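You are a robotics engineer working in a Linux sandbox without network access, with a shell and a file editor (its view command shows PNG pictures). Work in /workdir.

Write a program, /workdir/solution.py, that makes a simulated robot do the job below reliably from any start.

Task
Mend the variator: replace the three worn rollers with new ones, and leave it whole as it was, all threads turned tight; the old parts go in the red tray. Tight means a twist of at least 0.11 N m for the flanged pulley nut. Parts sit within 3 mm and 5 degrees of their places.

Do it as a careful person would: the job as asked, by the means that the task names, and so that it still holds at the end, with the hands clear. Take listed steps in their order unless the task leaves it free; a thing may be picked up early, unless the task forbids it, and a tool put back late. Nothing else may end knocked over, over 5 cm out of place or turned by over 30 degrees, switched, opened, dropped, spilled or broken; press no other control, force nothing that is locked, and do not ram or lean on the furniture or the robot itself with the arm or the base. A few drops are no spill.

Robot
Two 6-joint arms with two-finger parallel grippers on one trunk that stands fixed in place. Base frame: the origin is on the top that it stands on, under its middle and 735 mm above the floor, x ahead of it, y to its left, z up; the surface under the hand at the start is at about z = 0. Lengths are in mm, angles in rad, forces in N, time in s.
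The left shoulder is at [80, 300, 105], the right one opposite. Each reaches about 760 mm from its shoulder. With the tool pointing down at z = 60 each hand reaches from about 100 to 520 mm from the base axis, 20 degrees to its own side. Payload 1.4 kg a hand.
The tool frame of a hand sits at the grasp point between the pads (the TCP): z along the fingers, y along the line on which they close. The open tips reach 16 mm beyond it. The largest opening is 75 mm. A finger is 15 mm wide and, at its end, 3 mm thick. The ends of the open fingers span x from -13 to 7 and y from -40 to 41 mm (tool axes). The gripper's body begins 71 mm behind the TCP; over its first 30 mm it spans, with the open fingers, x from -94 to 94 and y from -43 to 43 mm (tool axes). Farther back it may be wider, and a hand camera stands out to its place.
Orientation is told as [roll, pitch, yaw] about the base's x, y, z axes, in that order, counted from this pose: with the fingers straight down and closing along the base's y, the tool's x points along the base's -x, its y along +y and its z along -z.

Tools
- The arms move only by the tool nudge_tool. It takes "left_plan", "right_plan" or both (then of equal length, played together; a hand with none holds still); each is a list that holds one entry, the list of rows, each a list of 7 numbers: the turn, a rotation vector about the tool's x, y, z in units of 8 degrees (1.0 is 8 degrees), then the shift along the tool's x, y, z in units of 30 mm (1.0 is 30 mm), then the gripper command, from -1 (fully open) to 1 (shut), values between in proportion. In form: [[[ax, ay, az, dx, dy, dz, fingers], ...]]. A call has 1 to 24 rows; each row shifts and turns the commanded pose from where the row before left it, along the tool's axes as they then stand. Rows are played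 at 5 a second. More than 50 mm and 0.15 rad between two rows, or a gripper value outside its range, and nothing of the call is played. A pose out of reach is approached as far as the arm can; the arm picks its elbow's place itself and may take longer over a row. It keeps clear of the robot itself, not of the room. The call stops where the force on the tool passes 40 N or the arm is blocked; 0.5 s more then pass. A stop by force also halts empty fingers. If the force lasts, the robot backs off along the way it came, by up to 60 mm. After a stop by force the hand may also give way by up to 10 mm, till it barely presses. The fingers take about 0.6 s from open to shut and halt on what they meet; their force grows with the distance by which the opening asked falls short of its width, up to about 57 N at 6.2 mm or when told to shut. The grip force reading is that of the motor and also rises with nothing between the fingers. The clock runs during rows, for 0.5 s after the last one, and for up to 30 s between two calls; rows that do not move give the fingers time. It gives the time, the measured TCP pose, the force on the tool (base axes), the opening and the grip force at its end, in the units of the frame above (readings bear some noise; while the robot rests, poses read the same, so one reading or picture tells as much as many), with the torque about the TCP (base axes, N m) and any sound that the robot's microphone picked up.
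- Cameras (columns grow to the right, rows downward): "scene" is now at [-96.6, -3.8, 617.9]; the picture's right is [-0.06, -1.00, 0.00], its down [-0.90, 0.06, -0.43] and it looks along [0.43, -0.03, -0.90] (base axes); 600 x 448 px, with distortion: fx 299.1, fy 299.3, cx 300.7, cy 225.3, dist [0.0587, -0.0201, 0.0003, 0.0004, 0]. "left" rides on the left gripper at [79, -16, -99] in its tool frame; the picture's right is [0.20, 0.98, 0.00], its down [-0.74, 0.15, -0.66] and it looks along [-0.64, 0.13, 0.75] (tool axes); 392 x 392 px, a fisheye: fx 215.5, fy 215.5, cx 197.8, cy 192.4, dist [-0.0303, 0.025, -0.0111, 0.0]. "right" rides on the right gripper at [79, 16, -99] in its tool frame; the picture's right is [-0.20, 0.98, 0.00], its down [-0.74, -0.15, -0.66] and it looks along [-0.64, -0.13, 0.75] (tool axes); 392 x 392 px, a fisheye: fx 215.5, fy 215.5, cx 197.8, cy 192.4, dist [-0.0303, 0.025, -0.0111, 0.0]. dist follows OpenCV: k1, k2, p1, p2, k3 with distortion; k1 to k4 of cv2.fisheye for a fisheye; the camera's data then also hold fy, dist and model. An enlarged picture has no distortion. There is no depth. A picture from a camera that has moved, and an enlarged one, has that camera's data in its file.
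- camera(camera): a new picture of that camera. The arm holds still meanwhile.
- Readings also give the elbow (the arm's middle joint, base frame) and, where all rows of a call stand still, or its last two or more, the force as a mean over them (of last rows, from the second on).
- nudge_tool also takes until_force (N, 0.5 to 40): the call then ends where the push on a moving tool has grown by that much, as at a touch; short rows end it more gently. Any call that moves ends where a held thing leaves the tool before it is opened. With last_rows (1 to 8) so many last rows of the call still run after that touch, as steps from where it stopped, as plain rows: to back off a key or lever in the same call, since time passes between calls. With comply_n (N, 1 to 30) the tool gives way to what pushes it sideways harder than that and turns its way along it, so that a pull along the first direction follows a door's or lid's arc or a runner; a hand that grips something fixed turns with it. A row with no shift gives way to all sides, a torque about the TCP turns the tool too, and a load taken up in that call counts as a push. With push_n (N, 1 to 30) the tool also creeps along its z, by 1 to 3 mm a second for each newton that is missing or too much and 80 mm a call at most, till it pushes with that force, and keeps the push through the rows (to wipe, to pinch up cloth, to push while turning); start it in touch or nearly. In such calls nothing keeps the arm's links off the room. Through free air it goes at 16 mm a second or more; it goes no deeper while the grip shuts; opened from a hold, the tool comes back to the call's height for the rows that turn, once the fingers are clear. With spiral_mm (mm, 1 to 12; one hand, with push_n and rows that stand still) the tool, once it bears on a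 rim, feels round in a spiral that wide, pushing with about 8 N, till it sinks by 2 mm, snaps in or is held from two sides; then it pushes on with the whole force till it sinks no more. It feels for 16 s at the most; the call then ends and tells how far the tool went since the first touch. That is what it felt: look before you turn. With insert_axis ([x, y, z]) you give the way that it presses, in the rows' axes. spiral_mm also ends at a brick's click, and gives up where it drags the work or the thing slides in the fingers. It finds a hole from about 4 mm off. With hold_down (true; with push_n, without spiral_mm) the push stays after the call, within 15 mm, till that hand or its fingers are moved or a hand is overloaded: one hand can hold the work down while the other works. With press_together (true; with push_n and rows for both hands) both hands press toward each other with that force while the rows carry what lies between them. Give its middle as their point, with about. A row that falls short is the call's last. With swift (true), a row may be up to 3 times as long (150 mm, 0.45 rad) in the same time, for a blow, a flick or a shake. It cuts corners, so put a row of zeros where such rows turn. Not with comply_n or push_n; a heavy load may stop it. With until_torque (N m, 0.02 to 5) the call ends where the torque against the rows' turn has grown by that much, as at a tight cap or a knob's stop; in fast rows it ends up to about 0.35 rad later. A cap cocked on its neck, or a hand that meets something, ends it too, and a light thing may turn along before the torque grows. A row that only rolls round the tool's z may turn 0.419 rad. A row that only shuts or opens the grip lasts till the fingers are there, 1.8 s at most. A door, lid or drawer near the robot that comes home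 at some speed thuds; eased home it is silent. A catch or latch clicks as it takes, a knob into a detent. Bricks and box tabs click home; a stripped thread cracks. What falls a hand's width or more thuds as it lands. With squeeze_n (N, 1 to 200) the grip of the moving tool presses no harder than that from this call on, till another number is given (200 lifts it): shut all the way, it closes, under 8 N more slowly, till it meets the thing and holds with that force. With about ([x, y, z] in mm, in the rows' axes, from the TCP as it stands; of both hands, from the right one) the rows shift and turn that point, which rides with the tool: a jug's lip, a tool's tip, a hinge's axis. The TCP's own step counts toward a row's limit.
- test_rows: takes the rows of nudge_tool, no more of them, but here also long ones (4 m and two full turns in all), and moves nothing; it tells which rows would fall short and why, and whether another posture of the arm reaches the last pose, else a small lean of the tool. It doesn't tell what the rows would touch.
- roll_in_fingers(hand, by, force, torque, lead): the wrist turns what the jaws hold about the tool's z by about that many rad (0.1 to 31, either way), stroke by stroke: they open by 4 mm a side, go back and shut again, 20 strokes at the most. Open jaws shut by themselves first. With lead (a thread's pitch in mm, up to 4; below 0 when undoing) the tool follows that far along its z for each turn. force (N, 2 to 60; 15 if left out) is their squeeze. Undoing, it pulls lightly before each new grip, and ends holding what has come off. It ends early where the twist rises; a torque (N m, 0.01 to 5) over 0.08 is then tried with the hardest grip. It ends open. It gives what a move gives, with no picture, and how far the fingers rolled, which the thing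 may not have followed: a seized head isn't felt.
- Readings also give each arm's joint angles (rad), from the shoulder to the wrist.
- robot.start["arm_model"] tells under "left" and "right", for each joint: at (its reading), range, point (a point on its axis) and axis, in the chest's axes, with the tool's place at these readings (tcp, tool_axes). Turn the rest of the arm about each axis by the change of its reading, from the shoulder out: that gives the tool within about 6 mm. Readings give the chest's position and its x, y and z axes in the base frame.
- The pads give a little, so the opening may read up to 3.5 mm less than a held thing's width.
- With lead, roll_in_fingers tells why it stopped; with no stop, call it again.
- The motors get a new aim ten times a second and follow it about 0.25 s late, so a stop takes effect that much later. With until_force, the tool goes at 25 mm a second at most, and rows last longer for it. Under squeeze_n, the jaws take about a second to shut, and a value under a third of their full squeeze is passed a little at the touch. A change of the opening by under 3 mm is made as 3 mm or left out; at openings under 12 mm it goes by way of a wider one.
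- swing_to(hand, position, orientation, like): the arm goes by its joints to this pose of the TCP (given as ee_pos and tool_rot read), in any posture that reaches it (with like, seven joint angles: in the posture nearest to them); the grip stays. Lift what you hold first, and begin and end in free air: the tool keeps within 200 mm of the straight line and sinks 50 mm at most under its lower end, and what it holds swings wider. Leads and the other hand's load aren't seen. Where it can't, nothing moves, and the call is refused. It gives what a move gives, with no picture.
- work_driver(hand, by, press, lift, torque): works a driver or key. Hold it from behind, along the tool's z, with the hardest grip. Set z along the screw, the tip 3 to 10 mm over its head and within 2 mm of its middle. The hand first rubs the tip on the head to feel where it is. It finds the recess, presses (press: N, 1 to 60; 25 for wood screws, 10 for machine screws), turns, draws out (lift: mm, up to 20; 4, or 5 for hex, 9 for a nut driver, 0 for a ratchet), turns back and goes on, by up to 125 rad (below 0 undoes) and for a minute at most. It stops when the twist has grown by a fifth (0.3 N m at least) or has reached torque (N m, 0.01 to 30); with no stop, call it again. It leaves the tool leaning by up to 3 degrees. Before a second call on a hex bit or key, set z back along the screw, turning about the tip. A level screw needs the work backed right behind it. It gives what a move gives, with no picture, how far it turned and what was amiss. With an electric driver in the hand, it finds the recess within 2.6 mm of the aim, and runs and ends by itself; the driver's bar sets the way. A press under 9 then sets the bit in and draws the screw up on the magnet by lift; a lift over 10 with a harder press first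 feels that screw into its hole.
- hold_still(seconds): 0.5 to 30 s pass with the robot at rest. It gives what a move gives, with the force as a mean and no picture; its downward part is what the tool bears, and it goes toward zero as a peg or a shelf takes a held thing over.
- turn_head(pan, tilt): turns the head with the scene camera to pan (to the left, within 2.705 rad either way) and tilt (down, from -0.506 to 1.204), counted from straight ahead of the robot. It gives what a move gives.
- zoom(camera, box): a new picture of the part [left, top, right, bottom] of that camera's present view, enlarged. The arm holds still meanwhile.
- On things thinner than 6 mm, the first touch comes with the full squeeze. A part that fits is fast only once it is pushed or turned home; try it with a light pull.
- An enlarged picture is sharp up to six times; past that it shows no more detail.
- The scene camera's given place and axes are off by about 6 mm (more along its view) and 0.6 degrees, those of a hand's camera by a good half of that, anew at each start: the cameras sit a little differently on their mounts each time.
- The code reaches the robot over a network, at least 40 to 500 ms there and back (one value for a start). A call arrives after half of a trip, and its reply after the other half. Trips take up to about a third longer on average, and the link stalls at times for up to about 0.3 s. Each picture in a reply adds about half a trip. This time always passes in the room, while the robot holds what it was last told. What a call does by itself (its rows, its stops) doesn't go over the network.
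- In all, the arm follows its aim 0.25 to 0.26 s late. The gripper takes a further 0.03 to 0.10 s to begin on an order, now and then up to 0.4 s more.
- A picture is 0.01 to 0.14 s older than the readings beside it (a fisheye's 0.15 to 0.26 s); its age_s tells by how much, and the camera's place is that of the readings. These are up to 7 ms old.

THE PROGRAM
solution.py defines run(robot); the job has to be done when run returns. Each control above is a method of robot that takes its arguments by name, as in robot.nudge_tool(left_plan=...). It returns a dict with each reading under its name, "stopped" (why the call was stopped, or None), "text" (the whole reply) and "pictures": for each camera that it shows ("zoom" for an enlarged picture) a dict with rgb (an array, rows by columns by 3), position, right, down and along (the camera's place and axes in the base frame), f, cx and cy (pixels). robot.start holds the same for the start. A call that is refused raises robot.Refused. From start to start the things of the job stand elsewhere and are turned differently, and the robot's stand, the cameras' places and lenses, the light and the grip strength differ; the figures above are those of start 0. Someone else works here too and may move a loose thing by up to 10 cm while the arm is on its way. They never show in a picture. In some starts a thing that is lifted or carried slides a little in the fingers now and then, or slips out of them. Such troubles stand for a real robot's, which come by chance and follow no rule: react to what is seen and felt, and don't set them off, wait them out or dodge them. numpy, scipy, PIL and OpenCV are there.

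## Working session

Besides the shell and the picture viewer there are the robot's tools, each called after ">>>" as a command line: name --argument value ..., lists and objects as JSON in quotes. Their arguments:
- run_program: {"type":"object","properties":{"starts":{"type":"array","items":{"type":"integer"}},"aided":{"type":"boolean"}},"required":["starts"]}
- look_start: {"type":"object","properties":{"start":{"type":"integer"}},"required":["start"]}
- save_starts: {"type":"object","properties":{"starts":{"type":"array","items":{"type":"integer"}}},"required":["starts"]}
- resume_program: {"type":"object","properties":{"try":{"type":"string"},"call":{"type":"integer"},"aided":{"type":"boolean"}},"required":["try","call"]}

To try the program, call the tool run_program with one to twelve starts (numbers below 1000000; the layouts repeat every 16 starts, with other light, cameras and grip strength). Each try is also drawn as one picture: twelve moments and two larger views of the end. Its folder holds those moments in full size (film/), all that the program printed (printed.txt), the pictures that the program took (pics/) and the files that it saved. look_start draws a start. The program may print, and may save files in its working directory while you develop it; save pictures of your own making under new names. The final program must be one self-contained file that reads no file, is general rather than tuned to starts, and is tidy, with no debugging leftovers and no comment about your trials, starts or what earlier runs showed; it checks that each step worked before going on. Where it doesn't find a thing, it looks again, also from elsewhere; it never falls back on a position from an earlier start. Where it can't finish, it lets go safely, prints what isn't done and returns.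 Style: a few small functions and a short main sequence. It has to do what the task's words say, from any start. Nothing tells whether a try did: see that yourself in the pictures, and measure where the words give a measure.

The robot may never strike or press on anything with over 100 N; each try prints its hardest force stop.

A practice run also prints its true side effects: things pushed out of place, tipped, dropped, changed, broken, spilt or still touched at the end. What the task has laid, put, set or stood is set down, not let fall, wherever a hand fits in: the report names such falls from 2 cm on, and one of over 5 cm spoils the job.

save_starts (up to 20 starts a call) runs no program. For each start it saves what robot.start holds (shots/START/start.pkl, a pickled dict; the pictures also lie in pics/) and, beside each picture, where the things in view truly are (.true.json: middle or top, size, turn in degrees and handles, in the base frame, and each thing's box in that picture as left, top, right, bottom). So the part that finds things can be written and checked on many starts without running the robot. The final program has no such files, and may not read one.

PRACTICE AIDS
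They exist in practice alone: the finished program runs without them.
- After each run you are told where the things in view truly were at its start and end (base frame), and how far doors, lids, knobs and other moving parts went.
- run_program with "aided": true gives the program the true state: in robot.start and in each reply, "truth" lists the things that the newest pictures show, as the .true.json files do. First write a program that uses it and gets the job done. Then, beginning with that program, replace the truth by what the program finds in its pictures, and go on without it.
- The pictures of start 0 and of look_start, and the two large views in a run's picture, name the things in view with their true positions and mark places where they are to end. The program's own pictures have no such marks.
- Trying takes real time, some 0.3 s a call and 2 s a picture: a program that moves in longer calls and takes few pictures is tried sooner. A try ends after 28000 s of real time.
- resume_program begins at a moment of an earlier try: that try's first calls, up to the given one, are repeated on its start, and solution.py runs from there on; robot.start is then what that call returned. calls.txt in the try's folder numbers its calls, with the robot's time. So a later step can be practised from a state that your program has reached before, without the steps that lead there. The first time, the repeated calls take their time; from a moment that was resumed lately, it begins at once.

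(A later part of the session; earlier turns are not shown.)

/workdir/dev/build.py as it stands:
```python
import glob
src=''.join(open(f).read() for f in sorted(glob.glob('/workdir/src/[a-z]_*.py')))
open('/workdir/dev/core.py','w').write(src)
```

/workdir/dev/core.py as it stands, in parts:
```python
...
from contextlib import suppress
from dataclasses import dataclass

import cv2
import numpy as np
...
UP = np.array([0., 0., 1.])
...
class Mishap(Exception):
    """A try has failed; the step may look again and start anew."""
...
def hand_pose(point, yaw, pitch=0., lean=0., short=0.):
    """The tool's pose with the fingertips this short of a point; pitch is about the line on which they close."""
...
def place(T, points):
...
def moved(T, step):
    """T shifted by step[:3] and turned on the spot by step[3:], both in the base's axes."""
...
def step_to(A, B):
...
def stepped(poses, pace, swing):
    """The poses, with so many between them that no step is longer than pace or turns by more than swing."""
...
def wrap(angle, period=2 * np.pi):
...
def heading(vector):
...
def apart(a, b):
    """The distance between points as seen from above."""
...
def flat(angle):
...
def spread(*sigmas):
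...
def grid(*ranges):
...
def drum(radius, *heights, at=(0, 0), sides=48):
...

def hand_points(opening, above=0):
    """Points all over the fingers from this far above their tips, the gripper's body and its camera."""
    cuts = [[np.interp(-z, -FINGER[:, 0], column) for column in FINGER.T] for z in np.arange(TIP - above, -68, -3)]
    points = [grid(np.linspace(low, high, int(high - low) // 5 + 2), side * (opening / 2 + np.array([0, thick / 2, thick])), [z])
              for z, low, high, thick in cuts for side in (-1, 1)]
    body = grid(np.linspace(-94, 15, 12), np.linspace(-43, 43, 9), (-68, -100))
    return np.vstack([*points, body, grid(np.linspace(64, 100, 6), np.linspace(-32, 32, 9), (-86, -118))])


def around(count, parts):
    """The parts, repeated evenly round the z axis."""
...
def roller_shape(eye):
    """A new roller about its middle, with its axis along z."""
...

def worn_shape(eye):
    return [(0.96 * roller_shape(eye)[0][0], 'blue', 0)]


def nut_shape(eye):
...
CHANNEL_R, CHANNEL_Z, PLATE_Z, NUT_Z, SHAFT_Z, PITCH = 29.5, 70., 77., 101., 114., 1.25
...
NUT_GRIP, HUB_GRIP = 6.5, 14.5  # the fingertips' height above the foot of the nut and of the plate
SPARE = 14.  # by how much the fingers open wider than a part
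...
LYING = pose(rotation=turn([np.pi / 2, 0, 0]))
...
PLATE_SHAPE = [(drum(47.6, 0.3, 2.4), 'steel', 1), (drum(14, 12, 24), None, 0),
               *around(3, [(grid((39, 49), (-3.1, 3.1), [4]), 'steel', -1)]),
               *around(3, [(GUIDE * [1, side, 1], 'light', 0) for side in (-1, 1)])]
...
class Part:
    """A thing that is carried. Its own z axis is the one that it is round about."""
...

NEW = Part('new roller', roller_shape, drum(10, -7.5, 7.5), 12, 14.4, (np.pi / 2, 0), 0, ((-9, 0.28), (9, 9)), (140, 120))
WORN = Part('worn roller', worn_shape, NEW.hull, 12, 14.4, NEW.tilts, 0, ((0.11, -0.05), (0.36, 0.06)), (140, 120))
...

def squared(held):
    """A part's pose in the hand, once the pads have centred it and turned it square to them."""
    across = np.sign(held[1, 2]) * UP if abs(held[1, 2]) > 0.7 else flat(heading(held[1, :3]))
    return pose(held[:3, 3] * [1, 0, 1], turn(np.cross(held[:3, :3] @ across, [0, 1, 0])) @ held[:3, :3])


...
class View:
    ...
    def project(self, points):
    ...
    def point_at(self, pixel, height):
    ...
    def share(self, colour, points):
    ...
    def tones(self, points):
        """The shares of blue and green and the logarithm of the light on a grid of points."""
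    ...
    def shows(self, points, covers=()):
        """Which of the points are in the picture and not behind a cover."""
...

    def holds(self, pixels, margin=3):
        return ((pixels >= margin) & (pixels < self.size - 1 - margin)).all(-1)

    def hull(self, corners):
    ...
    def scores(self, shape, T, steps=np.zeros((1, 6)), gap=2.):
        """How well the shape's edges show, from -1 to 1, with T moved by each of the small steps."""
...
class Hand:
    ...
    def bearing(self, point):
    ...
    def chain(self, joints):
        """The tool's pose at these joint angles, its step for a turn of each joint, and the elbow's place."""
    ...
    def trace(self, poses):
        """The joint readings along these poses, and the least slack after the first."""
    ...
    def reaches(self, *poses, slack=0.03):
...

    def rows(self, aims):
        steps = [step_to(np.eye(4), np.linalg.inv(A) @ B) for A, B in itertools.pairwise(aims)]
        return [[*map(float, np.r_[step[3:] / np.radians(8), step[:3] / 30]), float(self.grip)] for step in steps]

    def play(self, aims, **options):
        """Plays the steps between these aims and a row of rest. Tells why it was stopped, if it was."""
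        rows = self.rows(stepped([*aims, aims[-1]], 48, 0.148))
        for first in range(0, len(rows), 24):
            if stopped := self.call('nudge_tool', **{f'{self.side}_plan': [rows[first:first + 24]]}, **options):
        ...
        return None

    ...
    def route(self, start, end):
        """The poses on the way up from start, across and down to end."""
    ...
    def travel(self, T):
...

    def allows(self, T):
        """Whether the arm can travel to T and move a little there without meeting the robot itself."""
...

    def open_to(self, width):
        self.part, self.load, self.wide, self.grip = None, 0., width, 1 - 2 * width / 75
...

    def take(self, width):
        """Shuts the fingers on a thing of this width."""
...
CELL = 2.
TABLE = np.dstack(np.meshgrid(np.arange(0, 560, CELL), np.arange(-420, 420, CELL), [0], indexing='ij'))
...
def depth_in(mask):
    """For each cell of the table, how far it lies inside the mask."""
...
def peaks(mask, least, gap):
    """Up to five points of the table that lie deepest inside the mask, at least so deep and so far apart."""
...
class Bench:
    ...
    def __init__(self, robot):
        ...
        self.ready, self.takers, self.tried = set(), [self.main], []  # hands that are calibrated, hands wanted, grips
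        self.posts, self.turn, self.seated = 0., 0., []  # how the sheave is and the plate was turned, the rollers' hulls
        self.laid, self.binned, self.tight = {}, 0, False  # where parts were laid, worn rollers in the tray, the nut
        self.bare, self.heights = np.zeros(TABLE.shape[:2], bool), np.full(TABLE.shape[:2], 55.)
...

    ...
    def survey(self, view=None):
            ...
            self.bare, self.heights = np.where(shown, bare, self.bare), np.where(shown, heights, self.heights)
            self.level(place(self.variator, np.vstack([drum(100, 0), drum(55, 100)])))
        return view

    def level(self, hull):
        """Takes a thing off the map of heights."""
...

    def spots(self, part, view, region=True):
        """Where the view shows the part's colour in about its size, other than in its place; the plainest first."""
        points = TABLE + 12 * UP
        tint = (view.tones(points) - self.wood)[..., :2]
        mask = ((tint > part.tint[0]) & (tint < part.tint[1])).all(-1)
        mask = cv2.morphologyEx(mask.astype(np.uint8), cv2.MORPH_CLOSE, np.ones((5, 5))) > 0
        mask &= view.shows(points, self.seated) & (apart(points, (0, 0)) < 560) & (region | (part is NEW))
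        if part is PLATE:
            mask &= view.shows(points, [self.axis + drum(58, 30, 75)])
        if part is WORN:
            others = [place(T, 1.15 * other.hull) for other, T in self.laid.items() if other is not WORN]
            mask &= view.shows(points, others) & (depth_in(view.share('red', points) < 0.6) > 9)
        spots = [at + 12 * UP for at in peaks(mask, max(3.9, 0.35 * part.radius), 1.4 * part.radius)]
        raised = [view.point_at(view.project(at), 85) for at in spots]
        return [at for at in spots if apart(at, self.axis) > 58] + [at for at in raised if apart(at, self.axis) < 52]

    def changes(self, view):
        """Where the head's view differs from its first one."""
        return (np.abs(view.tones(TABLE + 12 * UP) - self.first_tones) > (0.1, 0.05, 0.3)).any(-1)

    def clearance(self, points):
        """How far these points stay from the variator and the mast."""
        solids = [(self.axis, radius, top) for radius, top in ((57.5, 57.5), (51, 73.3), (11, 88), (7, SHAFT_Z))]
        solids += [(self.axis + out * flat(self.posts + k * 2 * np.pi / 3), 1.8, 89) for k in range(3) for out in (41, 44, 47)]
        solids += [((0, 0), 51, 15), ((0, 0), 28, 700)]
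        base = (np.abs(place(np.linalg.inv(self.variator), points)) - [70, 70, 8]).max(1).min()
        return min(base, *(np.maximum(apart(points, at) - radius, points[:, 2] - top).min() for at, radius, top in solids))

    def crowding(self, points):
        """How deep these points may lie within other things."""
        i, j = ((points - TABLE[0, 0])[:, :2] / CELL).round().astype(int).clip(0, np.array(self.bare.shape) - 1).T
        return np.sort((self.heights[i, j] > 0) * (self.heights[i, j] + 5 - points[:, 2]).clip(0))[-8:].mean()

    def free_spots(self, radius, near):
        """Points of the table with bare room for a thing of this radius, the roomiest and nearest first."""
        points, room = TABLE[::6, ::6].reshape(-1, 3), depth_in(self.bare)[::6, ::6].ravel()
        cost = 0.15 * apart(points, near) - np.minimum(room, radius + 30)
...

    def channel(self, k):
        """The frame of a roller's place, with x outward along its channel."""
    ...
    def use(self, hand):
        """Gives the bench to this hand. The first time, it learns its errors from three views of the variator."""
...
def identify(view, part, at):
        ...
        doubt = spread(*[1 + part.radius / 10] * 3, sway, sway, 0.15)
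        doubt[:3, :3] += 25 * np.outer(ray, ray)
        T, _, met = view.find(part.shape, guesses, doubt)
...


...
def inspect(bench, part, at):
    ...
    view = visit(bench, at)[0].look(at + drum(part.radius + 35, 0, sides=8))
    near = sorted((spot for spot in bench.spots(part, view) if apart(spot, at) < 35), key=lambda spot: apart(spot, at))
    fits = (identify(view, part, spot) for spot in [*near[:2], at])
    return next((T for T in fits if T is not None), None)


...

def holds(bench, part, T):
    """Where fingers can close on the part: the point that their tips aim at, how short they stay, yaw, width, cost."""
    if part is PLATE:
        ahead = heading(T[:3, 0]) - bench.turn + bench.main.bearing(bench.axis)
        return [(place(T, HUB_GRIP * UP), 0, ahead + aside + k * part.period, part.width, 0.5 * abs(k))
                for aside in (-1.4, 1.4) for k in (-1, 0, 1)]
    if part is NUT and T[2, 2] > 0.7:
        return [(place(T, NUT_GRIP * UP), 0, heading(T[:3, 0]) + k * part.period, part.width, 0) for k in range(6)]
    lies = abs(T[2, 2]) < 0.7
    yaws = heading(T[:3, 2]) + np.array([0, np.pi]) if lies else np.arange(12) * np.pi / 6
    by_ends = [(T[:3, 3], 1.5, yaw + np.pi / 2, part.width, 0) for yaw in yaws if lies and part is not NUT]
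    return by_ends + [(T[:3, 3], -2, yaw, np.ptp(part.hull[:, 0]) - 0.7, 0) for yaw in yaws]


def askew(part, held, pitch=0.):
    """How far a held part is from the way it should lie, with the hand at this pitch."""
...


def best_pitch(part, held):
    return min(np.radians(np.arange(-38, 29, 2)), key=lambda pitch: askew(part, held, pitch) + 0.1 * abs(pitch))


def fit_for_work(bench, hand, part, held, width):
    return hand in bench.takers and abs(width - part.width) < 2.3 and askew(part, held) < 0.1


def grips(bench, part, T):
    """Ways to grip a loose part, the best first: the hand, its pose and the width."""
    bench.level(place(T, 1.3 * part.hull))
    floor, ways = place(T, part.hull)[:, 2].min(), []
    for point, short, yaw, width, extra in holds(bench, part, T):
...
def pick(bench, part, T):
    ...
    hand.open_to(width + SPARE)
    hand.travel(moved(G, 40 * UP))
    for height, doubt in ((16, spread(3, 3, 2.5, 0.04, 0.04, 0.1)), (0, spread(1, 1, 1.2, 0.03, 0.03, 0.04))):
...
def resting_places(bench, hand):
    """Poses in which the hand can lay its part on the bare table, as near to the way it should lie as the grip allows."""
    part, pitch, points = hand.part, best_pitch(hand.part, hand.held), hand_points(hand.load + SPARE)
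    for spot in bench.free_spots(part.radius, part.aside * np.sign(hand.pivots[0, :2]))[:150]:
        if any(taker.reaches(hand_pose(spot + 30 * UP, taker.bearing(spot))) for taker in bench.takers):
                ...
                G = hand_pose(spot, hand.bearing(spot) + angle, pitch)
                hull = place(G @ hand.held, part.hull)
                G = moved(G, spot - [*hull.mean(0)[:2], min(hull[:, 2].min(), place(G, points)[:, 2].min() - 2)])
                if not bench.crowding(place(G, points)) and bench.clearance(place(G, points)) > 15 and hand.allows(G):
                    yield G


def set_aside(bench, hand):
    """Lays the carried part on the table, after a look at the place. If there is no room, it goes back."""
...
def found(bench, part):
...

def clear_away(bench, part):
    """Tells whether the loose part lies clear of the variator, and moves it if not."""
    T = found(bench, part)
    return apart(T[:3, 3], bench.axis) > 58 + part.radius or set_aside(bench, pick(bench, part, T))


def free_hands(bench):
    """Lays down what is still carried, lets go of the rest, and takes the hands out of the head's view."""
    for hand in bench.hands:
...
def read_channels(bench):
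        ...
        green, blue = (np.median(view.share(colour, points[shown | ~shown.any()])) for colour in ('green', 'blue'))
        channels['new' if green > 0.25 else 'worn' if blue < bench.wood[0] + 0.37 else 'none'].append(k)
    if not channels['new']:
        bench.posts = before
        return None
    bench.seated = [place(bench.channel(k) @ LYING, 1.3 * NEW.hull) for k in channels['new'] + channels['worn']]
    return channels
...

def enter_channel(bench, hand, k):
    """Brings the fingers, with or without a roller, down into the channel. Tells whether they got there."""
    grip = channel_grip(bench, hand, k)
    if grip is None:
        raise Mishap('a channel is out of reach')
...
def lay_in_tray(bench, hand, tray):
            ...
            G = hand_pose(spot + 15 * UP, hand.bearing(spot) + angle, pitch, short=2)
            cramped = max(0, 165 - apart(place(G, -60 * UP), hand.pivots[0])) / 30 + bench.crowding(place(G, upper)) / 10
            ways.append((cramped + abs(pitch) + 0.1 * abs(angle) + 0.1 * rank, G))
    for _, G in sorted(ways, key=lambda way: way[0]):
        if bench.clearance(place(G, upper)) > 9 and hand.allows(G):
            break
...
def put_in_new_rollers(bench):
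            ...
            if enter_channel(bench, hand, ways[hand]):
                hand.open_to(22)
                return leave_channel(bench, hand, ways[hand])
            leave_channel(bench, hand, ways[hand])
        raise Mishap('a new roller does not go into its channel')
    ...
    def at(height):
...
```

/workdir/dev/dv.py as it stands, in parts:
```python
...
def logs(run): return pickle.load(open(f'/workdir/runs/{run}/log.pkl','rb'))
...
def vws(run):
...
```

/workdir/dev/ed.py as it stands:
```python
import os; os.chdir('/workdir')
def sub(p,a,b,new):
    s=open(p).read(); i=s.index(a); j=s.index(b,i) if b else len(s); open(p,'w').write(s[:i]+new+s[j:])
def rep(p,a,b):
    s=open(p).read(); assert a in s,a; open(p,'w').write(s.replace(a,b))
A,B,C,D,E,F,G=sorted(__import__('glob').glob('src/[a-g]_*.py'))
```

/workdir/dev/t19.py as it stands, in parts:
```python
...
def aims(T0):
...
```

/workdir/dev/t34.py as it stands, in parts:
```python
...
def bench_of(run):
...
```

View /workdir/pics/a.png

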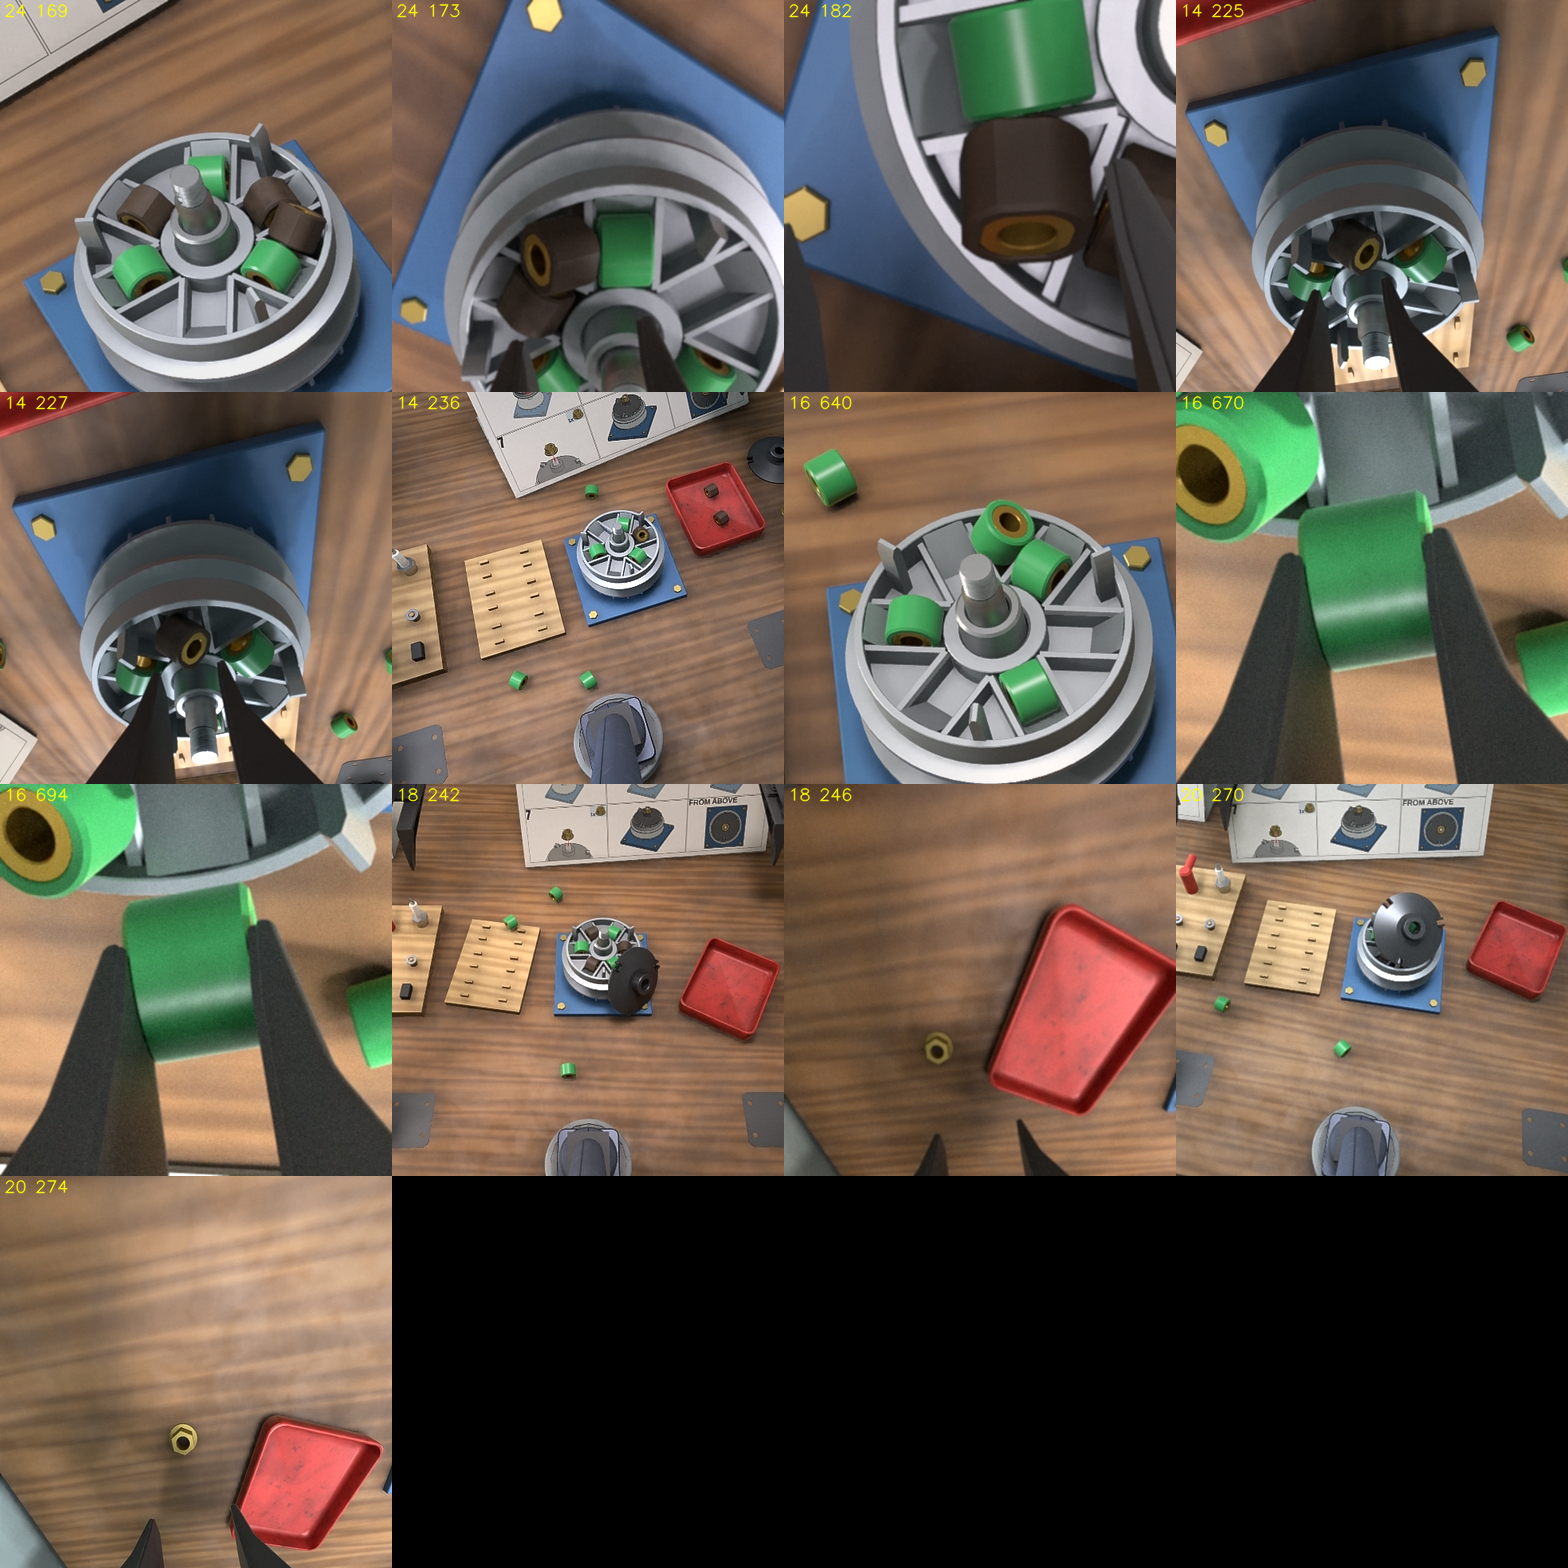

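```bash
cd /workdir/dev; cat > t36.py <<'EOF'
# seated check in the head's close view
from t34 import *
import re
def half(eye):
    pts=drum(9.8,-7.3,7.3,sides=32); return pts
def test(b,v,k,kind):
    body=place(LYING,drum(9.9 if kind=='new' else 9.5,-7.3,7.3,sides=32)); body=body[body[:,2]>-0.1]
    shape=[(body,'green',1) if kind=='new' else (body,'light',-1)]
    F=b.channel(k); ax=np.kron(np.eye(2),F[:3,:3])
    v.covers=[b.axis+p[0] for p in SHAFT]
    T,_,met=v.fit(shape,F,ax@spread(1.5,0.7,0.4,0.02,0.02,0.04)@ax.T)
    return met,(np.linalg.inv(F)@T)[:3,3],v.scores(shape,T,gap=3)[0]
R=collections.defaultdict(list)
for run in sorted(glob.glob('/workdir/runs/02[123]*')):
    run=run.split('/')[-1]; L=logs(run); b=bench_of(run); V=vws(run)
    txt=open(f'/workdir/runs/{run}/dbg.txt').read()
    seat={int(m[1])+1:(eval(m[2]),np.radians(float(m[3]))) for m in re.finditer(r'> read_channels #(\d+)\n  = (\{.*\}) posts (\S+)',txt)}
    for c,(ch,posts) in seat.items():
        b.posts=posts
        for kind in ('new','worn'):
            for k in ch[kind]:
                met,d,sc=test(b,V[c],k,kind); R[kind].append((met,sc,run,c,k,d))
for kind,r in R.items():
    r.sort(key=lambda x:x[0]); m=np.array([x[0] for x in r]); print(kind,len(r),np.percentile(m,[0,2,5,10,25,50,90]))
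    seen=collections.Counter()
    for x in r[:110 if kind=='new' else 60]:
        seen[x[2],x[4]]+=1
        if seen[x[2],x[4]]==1: print('  %.2f %.2f'%x[:2],*x[2:])
EOF
python3 t36.py 2>&1 | cut -c1-120 | head -70
```

```text
new 791 [0.36 0.55 0.59 0.6  0.73 0.78 0.83]
  0.36 0.34 023_start18 143 2 [ 0.15 -0.55 -0.07]
  0.50 0.87 023_start19 539 1 [-1.52 -0.43 -0.04]
  0.50 0.91 023_start22 144 0 [-0.43  0.51  0.03]
  0.52 0.77 021_start6 265 0 [-0.42  0.19  0.  ]
  0.53 0.70 023_start14 237 4 [0.45 0.09 0.  ]
  0.54 0.76 023_start13 285 4 [-0.54  0.22 -0.  ]
  0.54 0.60 023_start16 574 0 [0.71 0.42 0.1 ]
  0.55 0.77 021_start15 264 1 [ 0.21 -0.04  0.02]
  0.55 0.92 022_start3 531 5 [-1.43 -0.28 -0.05]
  0.57 0.84 022_start2 154 0 [-0.41  0.37  0.02]
  0.57 0.88 021_start25 159 0 [-0.37  0.5   0.04]
  0.57 0.89 022_start1 145 4 [-0.37  0.43  0.03]
  0.59 0.85 023_start18 143 4 [-0.49  0.32  0.01]
  0.60 0.84 021_start10 336 5 [-0.74 -0.32 -0.01]
  0.60 0.92 021_start11 152 0 [-0.56  0.73  0.04]
  0.60 0.92 022_start11 151 0 [-0.54  0.74  0.05]
  0.60 0.90 022_start5 154 4 [-0.42  0.79  0.06]
  0.60 0.90 023_start14 279 0 [-1.31  0.58 -0.05]
  0.64 0.78 023_start24 268 4 [-0.58 -0.03 -0.04]
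  0.65 0.77 022_start11 255 1 [0.34 0.   0.02]
  0.65 0.74 022_start5 334 5 [-0.49  0.2  -0.03]
  0.65 0.77 023_start13 406 5 [-0.11 -0.32  0.02]
worn 204 [0.25 0.32 0.35 0.38 0.43 0.5  0.75]
  0.25 0.09 023_start14 265 5 [-1.09  0.19  0.  ]
  0.30 0.44 023_start16 161 3 [-0.6   0.17  0.  ]
  0.30 0.47 021_start15 189 3 [-0.5   0.27 -0.01]
  0.32 0.37 023_start19 207 3 [-0.55  0.1   0.01]
  0.32 0.36 021_start10 160 1 [-0.51  0.15 -0.  ]
  0.34 0.44 023_start18 186 3 [-1.02 -0.19 -0.05]
  0.35 0.60 023_start24 298 5 [-1.    0.47 -0.08]
  0.37 0.28 022_start7 175 1 [-0.72  0.21 -0.01]
  0.38 0.31 022_start2 181 3 [-0.4   0.22 -0.01]
  0.38 0.68 023_start13 147 3 [ 0.67 -0.22 -0.05]
  0.39 0.45 022_start5 160 1 [-0.45  0.33 -0.01]
  0.39 0.48 021_start6 163 3 [-0.33  0.22 -0.01]
  0.40 0.61 021_start8 176 5 [ 0.59 -0.44 -0.08]
  0.40 0.41 023_start22 144 3 [-0.47  0.19  0.  ]
  0.40 0.69 023_start22 168 5 [ 0.65 -0.47 -0.09]
  0.41 0.46 021_start25 159 3 [-0.69  0.03  0.02]
  0.42 0.67 021_start6 205 5 [ 0.58 -0.5  -0.11]
  0.43 0.46 021_start11 152 3 [-0.36  0.25 -0.01]
  0.43 0.74 021_start11 179 5 [ 0.58 -0.6  -0.11]
  0.43 0.53 021_start8 147 3 [-0.    0.02  0.  ]
  0.43 0.45 022_start11 151 3 [-0.37  0.25 -0.  ]
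  0.43 0.75 022_start11 200 5 [ 0.46 -0.73 -0.14]
  0.43 0.43 023_start18 143 1 [-0.25  0.08  0.01]
```

```bash
cd /workdir/dev; cat > t37.py <<'EOF'
# moves by 'someone' : loose thing on table jumps without the hand holding anything
from dv import *
import glob,sys
for run in sorted(sum([glob.glob('/workdir/runs/'+p+'*') for p in sys.argv[1:]],[])):
    run=run.split('/')[-1]
    try: L=logs(run)
    except Exception: continue
    known=[]; out=[]
    for i,(n,kw,r) in enumerate(L):
        for t in r.get('truth',[]):
            if 'centre' not in t or t['name'] not in('green roller','worn roller','flanged pulley nut','dark ramp plate','red tray'): continue
            known.append((i,t.get('id',t['name']),np.array(t['centre']),t))
    names=set(k[1] for k in known)
    # new resting places
    places={}
    for i,nm,c,t in known:
        if c[2]>25: continue
        P=places.setdefault(nm,[])
        if not any(np.linalg.norm(c-p[1])<12 for p in P): P.append((i,c))
    s=[]
    for nm,P in places.items():
        if nm=='worn roller': continue
        base=3 if nm=='green roller' else 1
        if len(P)>base: s.append(nm[-6:]+' '+' '.join(f'#{i}({c[0]:.0f},{c[1]:.0f},{c[2]:.0f})' for i,c in P))
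    print(run,' | '.join(s))
EOF
python3 t37.py 017 018 020 021 022 | cut -c1-230
```

```text
017_start1 
017_start13 ey nut #109(153,170,16) #330(159,164,7)
017_start2 
017_start5 
018_start0 roller #0(348,93,10) #0(339,137,8) #0(65,63,10) #226(336,125,12) #230(152,-120,19)
018_start12 roller #0(160,253,8) #0(292,194,20) #0(72,132,10) #239(135,135,15) #288(98,89,19) #309(122,150,19) #348(102,92,8) #375(98,103,16) #398(134,149,9) #418(111,102,16) #439(64,139,17)
018_start14 
018_start3 
018_start7 
018_start9 roller #0(320,115,10) #0(253,269,8) #0(75,16,10) #234(123,-59,14) #416(144,-126,19) #440(96,-85,16)
020_start0 roller #0(348,93,10) #0(339,137,8) #0(65,63,10) #304(152,-122,21) #306(149,-116,10)
020_start12 roller #0(160,253,8) #0(292,194,20) #0(72,132,10) #307(115,127,19) | ey nut #110(375,256,20) #112(374,256,7)
020_start4 
020_start9 roller #0(320,115,10) #0(253,269,8) #0(75,16,10) #241(373,-28,20) #357(145,-81,12)
021_start10 
021_start11 ey nut #110(247,-334,20) #112(248,-334,7)
021_start15 
021_start25 roller #0(320,115,10) #0(253,269,8) #0(75,16,10) #257(339,179,20) #349(148,-83,17) | ey nut #112(328,240,20) #113(327,240,7)
021_start6 
021_start8 
022_start1 
022_start11 
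022_start2 
022_start3 roller #0(151,35,10) #0(123,227,20) #0(387,203,10) #490(148,77,19) | ey nut #111(307,241,20) #113(307,241,7)
022_start5  plate #146(127,-133,18) #342(108,-83,12)
022_start7 ey nut #116(349,238,17) #381(388,198,7)
```

```bash
cd /workdir && mkdir -p dev/src_v2 && cp src/*.py dev/src_v2/
python3 - <<'EOF'
import sys; sys.path.insert(0,'dev')
from ed import *
rep(A,"""def worn_shape(eye):
    return [(0.96 * roller_shape(eye)[0][0], 'blue', 0)]
""","""def worn_shape(eye):
    body, *core = roller_shape(eye)
    return [(body[0] * [0.96, 0.96, 1], 'blue', 0)] + [(corners, 'warm', 1) for corners, _, _ in core]
""")
sub(A,"NEW = Part(","def squared","""NEW = Part('new roller', roller_shape, drum(10, -7.5, 7.5), 12, 14.4, (np.pi / 2, 0, 0.5, 1.05), 0,
           ((-9, 0.28), (9, 9)), (140, 120))
WORN = Part('worn roller', worn_shape, NEW.hull, 12, 14.4, NEW.tilts, 0, ((0.11, -0.05), (0.36, 0.06)), (140, 120))
NUT = Part('nut', nut_shape, np.vstack([drum(13.6, 0, 2), drum(11, 14)]), 14, 18.3, (0, 0.45, 1.85, 2.7, np.pi), np.pi / 3,
           ((-9, 0.09), (-0.03, 0.42)), (240, 300))
PLATE = Part('ramp plate', PLATE_SHAPE, np.vstack([drum(47.6, 0, 6), drum(14, 24)]), 48, 27.6, (0, 0.22, 0.5, 0.8, 1.1),
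             2 * np.pi / 3, ((0.38, -0.03), (0.8, 0.1)), (120, 135))


""")
# hand
sub(C,"    def rows(self, aims):","    def play","""    @staticmethod
    def rows(aims, grip):
        steps = [step_to(np.eye(4), np.linalg.inv(A) @ B) for A, B in itertools.pairwise(aims)]
        return [[*map(float, np.r_[step[3:] / np.radians(8), step[:3] / 30, grip])] for step in steps]

""")
rep(C,"rows = self.rows(stepped([*aims, aims[-1]], 48, 0.148))","rows = self.rows(stepped([*aims, aims[-1]], 48, 0.148), self.grip)")
sub(C,"    def allows(self, T):","    def open_to","""    def allows(self, T, opening):
        \"\"\"Whether the arm can travel to T and move a little there, opened so wide, without meeting the robot itself.\"\"\"
        if not self.reaches(T, moved(T, 18 * UP)):
            return False
        near = [moved(T, 6 * flat(angle) + up * UP) for up in (16, -3) for angle in np.arange(4) * np.pi / 2]
        way, slack = self.trace(self.route(self.pose, T) + near)
        rows = self.rows([self.chain(joints)[0] for joints in (way[0], *way[1:][-24:])], 1 - 2 * opening / 75)
        return slack > -0.03 and 'every row is in reach' in self.robot.test_rows(**{f'{self.side}_plan': [rows]})

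""")
# bench
rep(D,"""        self.posts, self.turn, self.seated = 0., 0., []  # how the sheave is and the plate was turned, the rollers' hulls
""","""        self.posts, self.turn = 0., 0.  # how the sheave is turned, and how the plate was
        self.undisturbed, self.seated = set(range(6)), []  # channels whose rollers are in place, and those rollers' poses
""")
rep(D,"""            self.level(place(self.variator, np.vstack([drum(100, 0), drum(55, 100)])))
""","""            self.level(place(self.variator, np.vstack([drum(100, 0), drum(55, 100)])))
            for T in self.seated:
                self.heights[apart(TABLE, T[:3, 3]) < 10] = CHANNEL_Z + 10
""")
sub(D,"    def spots(self","    def changes","""    def spots(self, part, view, region=True):
        \"\"\"Where the view shows the part's colour in about its size, other than in its place; on the variator first.\"\"\"
        points, hidden = TABLE + 12 * UP, [place(T, 1.2 * NEW.hull) for T in self.seated]
        tint = view.tones(points) - self.wood
        mask = ((tint[..., :2] > part.tint[0]) & (tint[..., :2] < part.tint[1])).all(-1)
        if part is PLATE:
            mask &= view.shows(points, [self.axis + drum(58, 30, 75)]) | (tint[..., 2] < 0.1)
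        mask = cv2.morphologyEx(mask.astype(np.uint8), cv2.MORPH_CLOSE, np.ones((5, 5))) > 0
        if part is WORN:
            hidden += [place(T, 1.15 * other.hull) for other, T in self.laid.items() if other is not WORN]
            mask &= depth_in(view.share('red', points) < 0.6) > 9
        mask &= view.shows(points, hidden * (part is not PLATE)) & (apart(points, (0, 0)) < 560) & (region | (part is NEW))
        spots = [at + 12 * UP for at in peaks(mask, max(3.9, 0.35 * part.radius), 1.4 * part.radius)]
        raised = [view.point_at(view.project(at), 67 + part.radius ** 0.5 * 3) for at in spots]
        return ([at for at in raised if apart(at, self.axis) < 46 + part.radius / 3]
                + [at for at in spots if apart(at, self.axis) > 58])

""")
sub(D,"    def clearance(self","    def free_spots","""    def clearance(self, points):
        \"\"\"How far these points stay from the variator, the mast and the arms' feet.\"\"\"
        solids = [(self.axis, radius, top) for radius, top in ((57.5, 57.5), (51, 69), (11, 88), (7, SHAFT_Z))]
        solids += [(self.axis + out * flat(self.posts + k * 2 * np.pi / 3), 1.8, 89) for k in range(3) for out in (41, 44, 47)]
        solids += [((0, 0), 51, 15), ((0, 0), 28, 700)] + [(hand.pivots[0], 40, 140) for hand in self.hands]
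        base = (np.abs(place(np.linalg.inv(self.variator), points)) - [70, 70, 8]).max(1).min()
        rim = np.maximum(abs(apart(points, self.axis) - 49) - 2, points[:, 2] - 73.3).min()
        return min(base, rim, *(np.maximum(apart(points, at) - radius, points[:, 2] - top).min() for at, radius, top in solids))

    def crowding(self, points):
        \"\"\"How deep these points may lie within other things, or within the room that the arms keep round their feet.\"\"\"
        i, j = ((points - TABLE[0, 0])[:, :2] / CELL).round().astype(int).clip(0, np.array(self.bare.shape) - 1).T
        depths = (self.heights[i, j] > 0) * (self.heights[i, j] + 5 - points[:, 2]).clip(0)
        return np.sort(depths)[-8:].mean() + sum(max(0, 75 - apart(points, hand.pivots[0]).min()) for hand in self.hands)

""")
# carry
rep(E,"doubt[:3, :3] += 25 * np.outer(ray, ray)","doubt[:3, :3] += (3 + part.radius / 6) ** 2 * np.outer(ray, ray)")
rep(E,"""    near = sorted((spot for spot in bench.spots(part, view) if apart(spot, at) < 35), key=lambda spot: apart(spot, at))
""","""    near = [spot for spot in bench.spots(part, view) if np.linalg.norm(spot - at) < 23 + part.radius]
    near.sort(key=lambda spot: apart(spot, at))
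""")
sub(E,"def holds(","def askew","""def holds(bench, part, T):
    \"\"\"Where fingers can close on the part: the point that their tips aim at, how short they stay, yaw, width, cost.\"\"\"
    along, lies = heading(T[:3, 2]) + np.array([0, np.pi]), abs(T[2, 2]) < 0.7
    if part is PLATE:
        ahead = heading(T[:3, 0]) - bench.turn + bench.main.bearing(bench.axis)
        yaws = [(ahead + aside + k * part.period, 0.5 * abs(k)) for aside in (-1.4, 1.4) for k in (-1, 0, 1)]
        return [(place(T, HUB_GRIP * UP), 0, yaw, part.width, cost) for yaw, cost in yaws + [(yaw, 0.7) for yaw in along]]
    if part is NUT and T[2, 2] > 0.7:
        return [(place(T, NUT_GRIP * UP), 0, heading(T[:3, 0]) + k * part.period, part.width, 0) for k in range(6)]
    yaws = np.add.outer(along, (0, -0.35, 0.35) if lies else np.arange(6) * np.pi / 6).ravel()
    by_ends = [(T[:3, 3], 1.5, yaw + np.pi / 2, part.width, 0) for yaw in along if lies and part is not NUT]
    return by_ends + [(T[:3, 3], -2, yaw, np.ptp(part.hull[:, 0]) - 0.7, 0) for yaw in yaws]


""")
sub(E,"def best_pitch","def fit_for_work","""def best_pitch(part, held):
    return min(np.radians(np.arange(-38, 29, 6)), key=lambda pitch: askew(part, held, pitch) + 0.1 * abs(pitch))


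""") if 0 else 0
sub(E,"def grips(","    hand.travel(moved(G, 40 * UP))","""def grip_costs(bench, part, T, G, width):
    \"\"\"For each hand, what speaks against gripping the part at T with the hand at G, apart from the things around.\"\"\"
    loose = np.linalg.inv(G) @ T
    held = squared(loose)
    cost = 4 * askew(part, held, best_pitch(part, held)) + 3 * np.linalg.norm(step_to(loose, held)[3:])
    cost += 0.8 * sum(np.linalg.norm(step_to(old, G) / [25, 25, 25, 0.3, 0.3, 0.3]) < 1 for old in bench.tried)
    for hand in bench.hands:
        twist = abs(wrap(heading(G[:3, 1]) - np.pi / 2 - hand.bearing(T[:3, 3])))
        effort = apart(hand.pivots[0], T[:3, 3]) / 1500 + 0.02 * twist
        yield hand, cost + effort + 1.5 * (not fit_for_work(bench, hand, part, held, width))


def grips(bench, part, T):
    \"\"\"Ways to grip a loose part, the best first: the hand, its pose, the part's width and the fingers' opening.\"\"\"
    bench.level(place(T, 1.3 * part.hull))
    floor, ways, points = place(T, part.hull)[:, 2].min(), [], cache(hand_points)
    for point, short, yaw, width, extra in holds(bench, part, T):
        for pitch, lean in np.radians(grid((0, 6, -6, 12, -12, 20, -20, 27, -27, -38), (0, 8, -8, 16, -16))):
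            costs = list(grip_costs(bench, part, T, hand_pose(point, yaw, pitch, lean, short), width))
            for opening, rise, worse in ((width + SPARE, 0, 0), (width + 9, 0, 0.3), (width + 9, 3, 0.8)):
                G = hand_pose(point, yaw, pitch, lean, short + rise)
                worse += extra + abs(pitch) + 1.5 * abs(lean) + bench.crowding(place(G, points(opening))) / 10
                ways += [(cost + worse, hand, G, width, opening) for hand, cost in costs]
    for _, hand, G, width, opening in sorted(ways, key=lambda way: way[0]):
        whole, upper = place(G, np.vstack([points(opening), points(width)])), place(G, points(opening, 22))
        if all(min(bench.clearance(at), at[:, 2].min() - floor + 1) > room for at, room in ((upper, 9), (whole, 2))):
            yield hand, G, width, opening


def pick(bench, part, T):
    \"\"\"Picks up the loose part at T and gives the hand that has it.\"\"\"
    for hand, G, width, opening in grips(bench, part, T):
        if hand.reaches(G) and bench.use(hand).allows(G, opening):
            break
    else:
        raise Mishap(f'the {part.name} is out of reach')
    bench.tried.append(G)
    hand.open_to(opening)
""")
rep(A,"from dataclasses import dataclass\n","from dataclasses import dataclass\nfrom functools import cache\n")
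rep(E,"floor, ways, points = place(T, part.hull)[:, 2].min(), [], cache(hand_points)","floor, ways = place(T, part.hull)[:, 2].min(), []")
rep(E,"place(G, points(opening))) / 10","place(G, hand_points(opening))) / 10")
rep(E,"whole, upper = place(G, np.vstack([points(opening), points(width)])), place(G, points(opening, 22))","whole, upper = place(G, np.vstack([hand_points(opening), hand_points(width)])), place(G, hand_points(opening, 22))")
rep(A,"def hand_points(","@cache\ndef hand_points(")
rep(E,"""    part, pitch, points = hand.part, best_pitch(hand.part, hand.held), hand_points(hand.load + SPARE)
""","""    part, pitch, opening = hand.part, best_pitch(hand.part, hand.held), hand.load + SPARE
""")
rep(E,"""                hull = place(G @ hand.held, part.hull)
                G = moved(G, spot - [*hull.mean(0)[:2], min(hull[:, 2].min(), place(G, points)[:, 2].min() - 2)])
                if not bench.crowding(place(G, points)) and bench.clearance(place(G, points)) > 15 and hand.allows(G):
                    yield G
""","""                hull, points = place(G @ hand.held, part.hull), place(G, hand_points(opening))
                shift = spot - [*hull.mean(0)[:2], min(hull[:, 2].min(), points[:, 2].min() - 2)]
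                G, points = moved(G, shift), points + shift
                if not bench.crowding(points) and bench.clearance(points) > 15 and hand.allows(G, opening):
                    yield G
""")
sub(E,"def clear_away","def free_hands","""def clear_away(bench, part):
    \"\"\"Tells whether the loose part lies clear of the variator and covers nothing, and moves it if not.\"\"\"
    T = found(bench, part)
    clear = apart(T[:3, 3], bench.axis) > 58 + part.radius and (part is NUT or T[2, 3] < 5)
    return clear or set_aside(bench, pick(bench, part, T))


""")
# job
rep(F,"""    \"\"\"Which of the six channels the head sees with a 'new' roller, a 'worn' one or 'none'; None if they are covered.\"\"\"""",
"""    \"\"\"Which channels the head sees with a 'new' or a 'worn' roller in place, or 'none'; None if they are covered.\"\"\"""")
rep(F,"""        channels['new' if green > 0.25 else 'worn' if blue < bench.wood[0] + 0.37 else 'none'].append(k)
""","""        kind = 'new' if green > 0.25 else 'worn' if blue < bench.wood[0] + 0.37 else 'none'
        channels[kind if k in bench.undisturbed else 'none'].append(k)
""")
rep(F,"bench.seated = [place(bench.channel(k) @ LYING, 1.3 * NEW.hull) for k in channels['new'] + channels['worn']]","bench.seated = [bench.channel(k) @ LYING for k in channels['new'] + channels['worn']]")
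rep(F,"""            cramped = max(0, 165 - apart(place(G, -60 * UP), hand.pivots[0])) / 30 + bench.crowding(place(G, upper)) / 10
            ways.append((cramped + abs(pitch) + 0.1 * abs(angle) + 0.1 * rank, G))
""","""            ways.append((bench.crowding(place(G, upper)) / 10 + abs(pitch) + 0.1 * abs(angle) + 0.1 * rank, G))
""")
rep(F,"> 9 and hand.allows(G):","> 9 and hand.allows(G, hand.load + 12):")
rep(F,"""        enter_channel(bench, hand, k)
        hand.take(WORN.width)
""","""        enter_channel(bench, hand, k)
        bench.undisturbed.discard(k)
        hand.take(WORN.width)
""")
rep(F,"""                hand.open_to(22)
                return leave_channel""","""                hand.open_to(22)
                bench.undisturbed.add(ways[hand])
                return leave_channel""")
EOF
python3 dev/build.py; cat dev/t31.py
```

```text
from dv import *
import time
Shot.test_rows=lambda s,**k:{'every row is in reach':1}
for k in (0,9,12,3,4,14,15,11,7):
    r=Shot(k); b=Bench(r); tr=[t for t in r.truth if t['name']=='green roller' and apart(t['centre'],b.axis)>50]
    V=np.array([t['centre'] for t in r.truth if t['name']=='finned sheave'][0]); off=(b.axis-V)*[1,1,0]
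    print(k,'off',off.round(1)); b.takers=b.hands
    s=b.spots(NEW,b.overview)
    for t in tr:
        c=np.array(t['centre'])+off; at=min(s,key=lambda p:apart(p,c)); c[:2]=at[:2] if apart(c,(0,0))>130 else t['centre'][:2]
        T=upright(c,np.radians(t['yaw']))@(pose() if t['tilt']>45 else LYING); t0=time.time(); b.survey()
        g=grips(b,NEW,T); g=[x for x in g if x[0].reaches(x[1],moved(x[1],32*UP))][:1]
        print('   ',c.round(),'stands' if t['tilt']>45 else '',(at-t['centre']-off)[:2].round(),'%.1fs'%(time.time()-t0),[(h.side[0],round(float(w),1),np.degrees(Rotation.from_matrix(G[:3,:3]@DOWN).as_euler('xyz')).round().tolist()) for h,G,w in g],end='')
        if not g: print(); continue
        h,G,w=g[0]; h.carry(NEW,T,G); h.load=w; R=next(resting_places(b,h)); print(' ->',(R@h.held)[:3,3].round(),(R@h.held)[:3,2].round(2),np.degrees(best_pitch(NEW,h.held)).round())Traceback (most recent call last):
  File "<stdin>", line 3, in <module>
  File "/workdir/dev/ed.py", line 5, in rep
    s=open(p).read(); assert a in s,a; open(p,'w').write(s.replace(a,b))
                             ^^^^^^
AssertionError: def worn_shape(eye):
    return [(0.96 * roller_shape(eye)[0][0], 'blue', 0)]
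```

```bash
cd /workdir && wc -l src/*.py && grep -n "^# -----" src/*.py | cut -c1-120; diff -rq src dev/src_v2
```

```text
  104 src/a_geom.py
  267 src/b_vision.py
  290 src/c_hand.py
  175 src/d_scene.py
  201 src/e_carry.py
  306 src/f_job.py
   38 src/g_main.py
 1381 total
src/a_geom.py:28:# ---------------------------------------------------------------- poses
src/b_vision.py:1:# ---------------------------------------------------------------- shapes
src/b_vision.py:109:# ---------------------------------------------------------------- pictures
src/c_hand.py:1:# ---------------------------------------------------------------- hands
src/d_scene.py:1:# ---------------------------------------------------------------- the bench as the head sees it
src/e_carry.py:2:# ---------------------------------------------------------------- loose parts
src/f_job.py:2:# ---------------------------------------------------------------- the rollers
src/f_job.py:136:# ---------------------------------------------------------------- the ramp plate and the nut
src/g_main.py:2:# ---------------------------------------------------------------- the job
```

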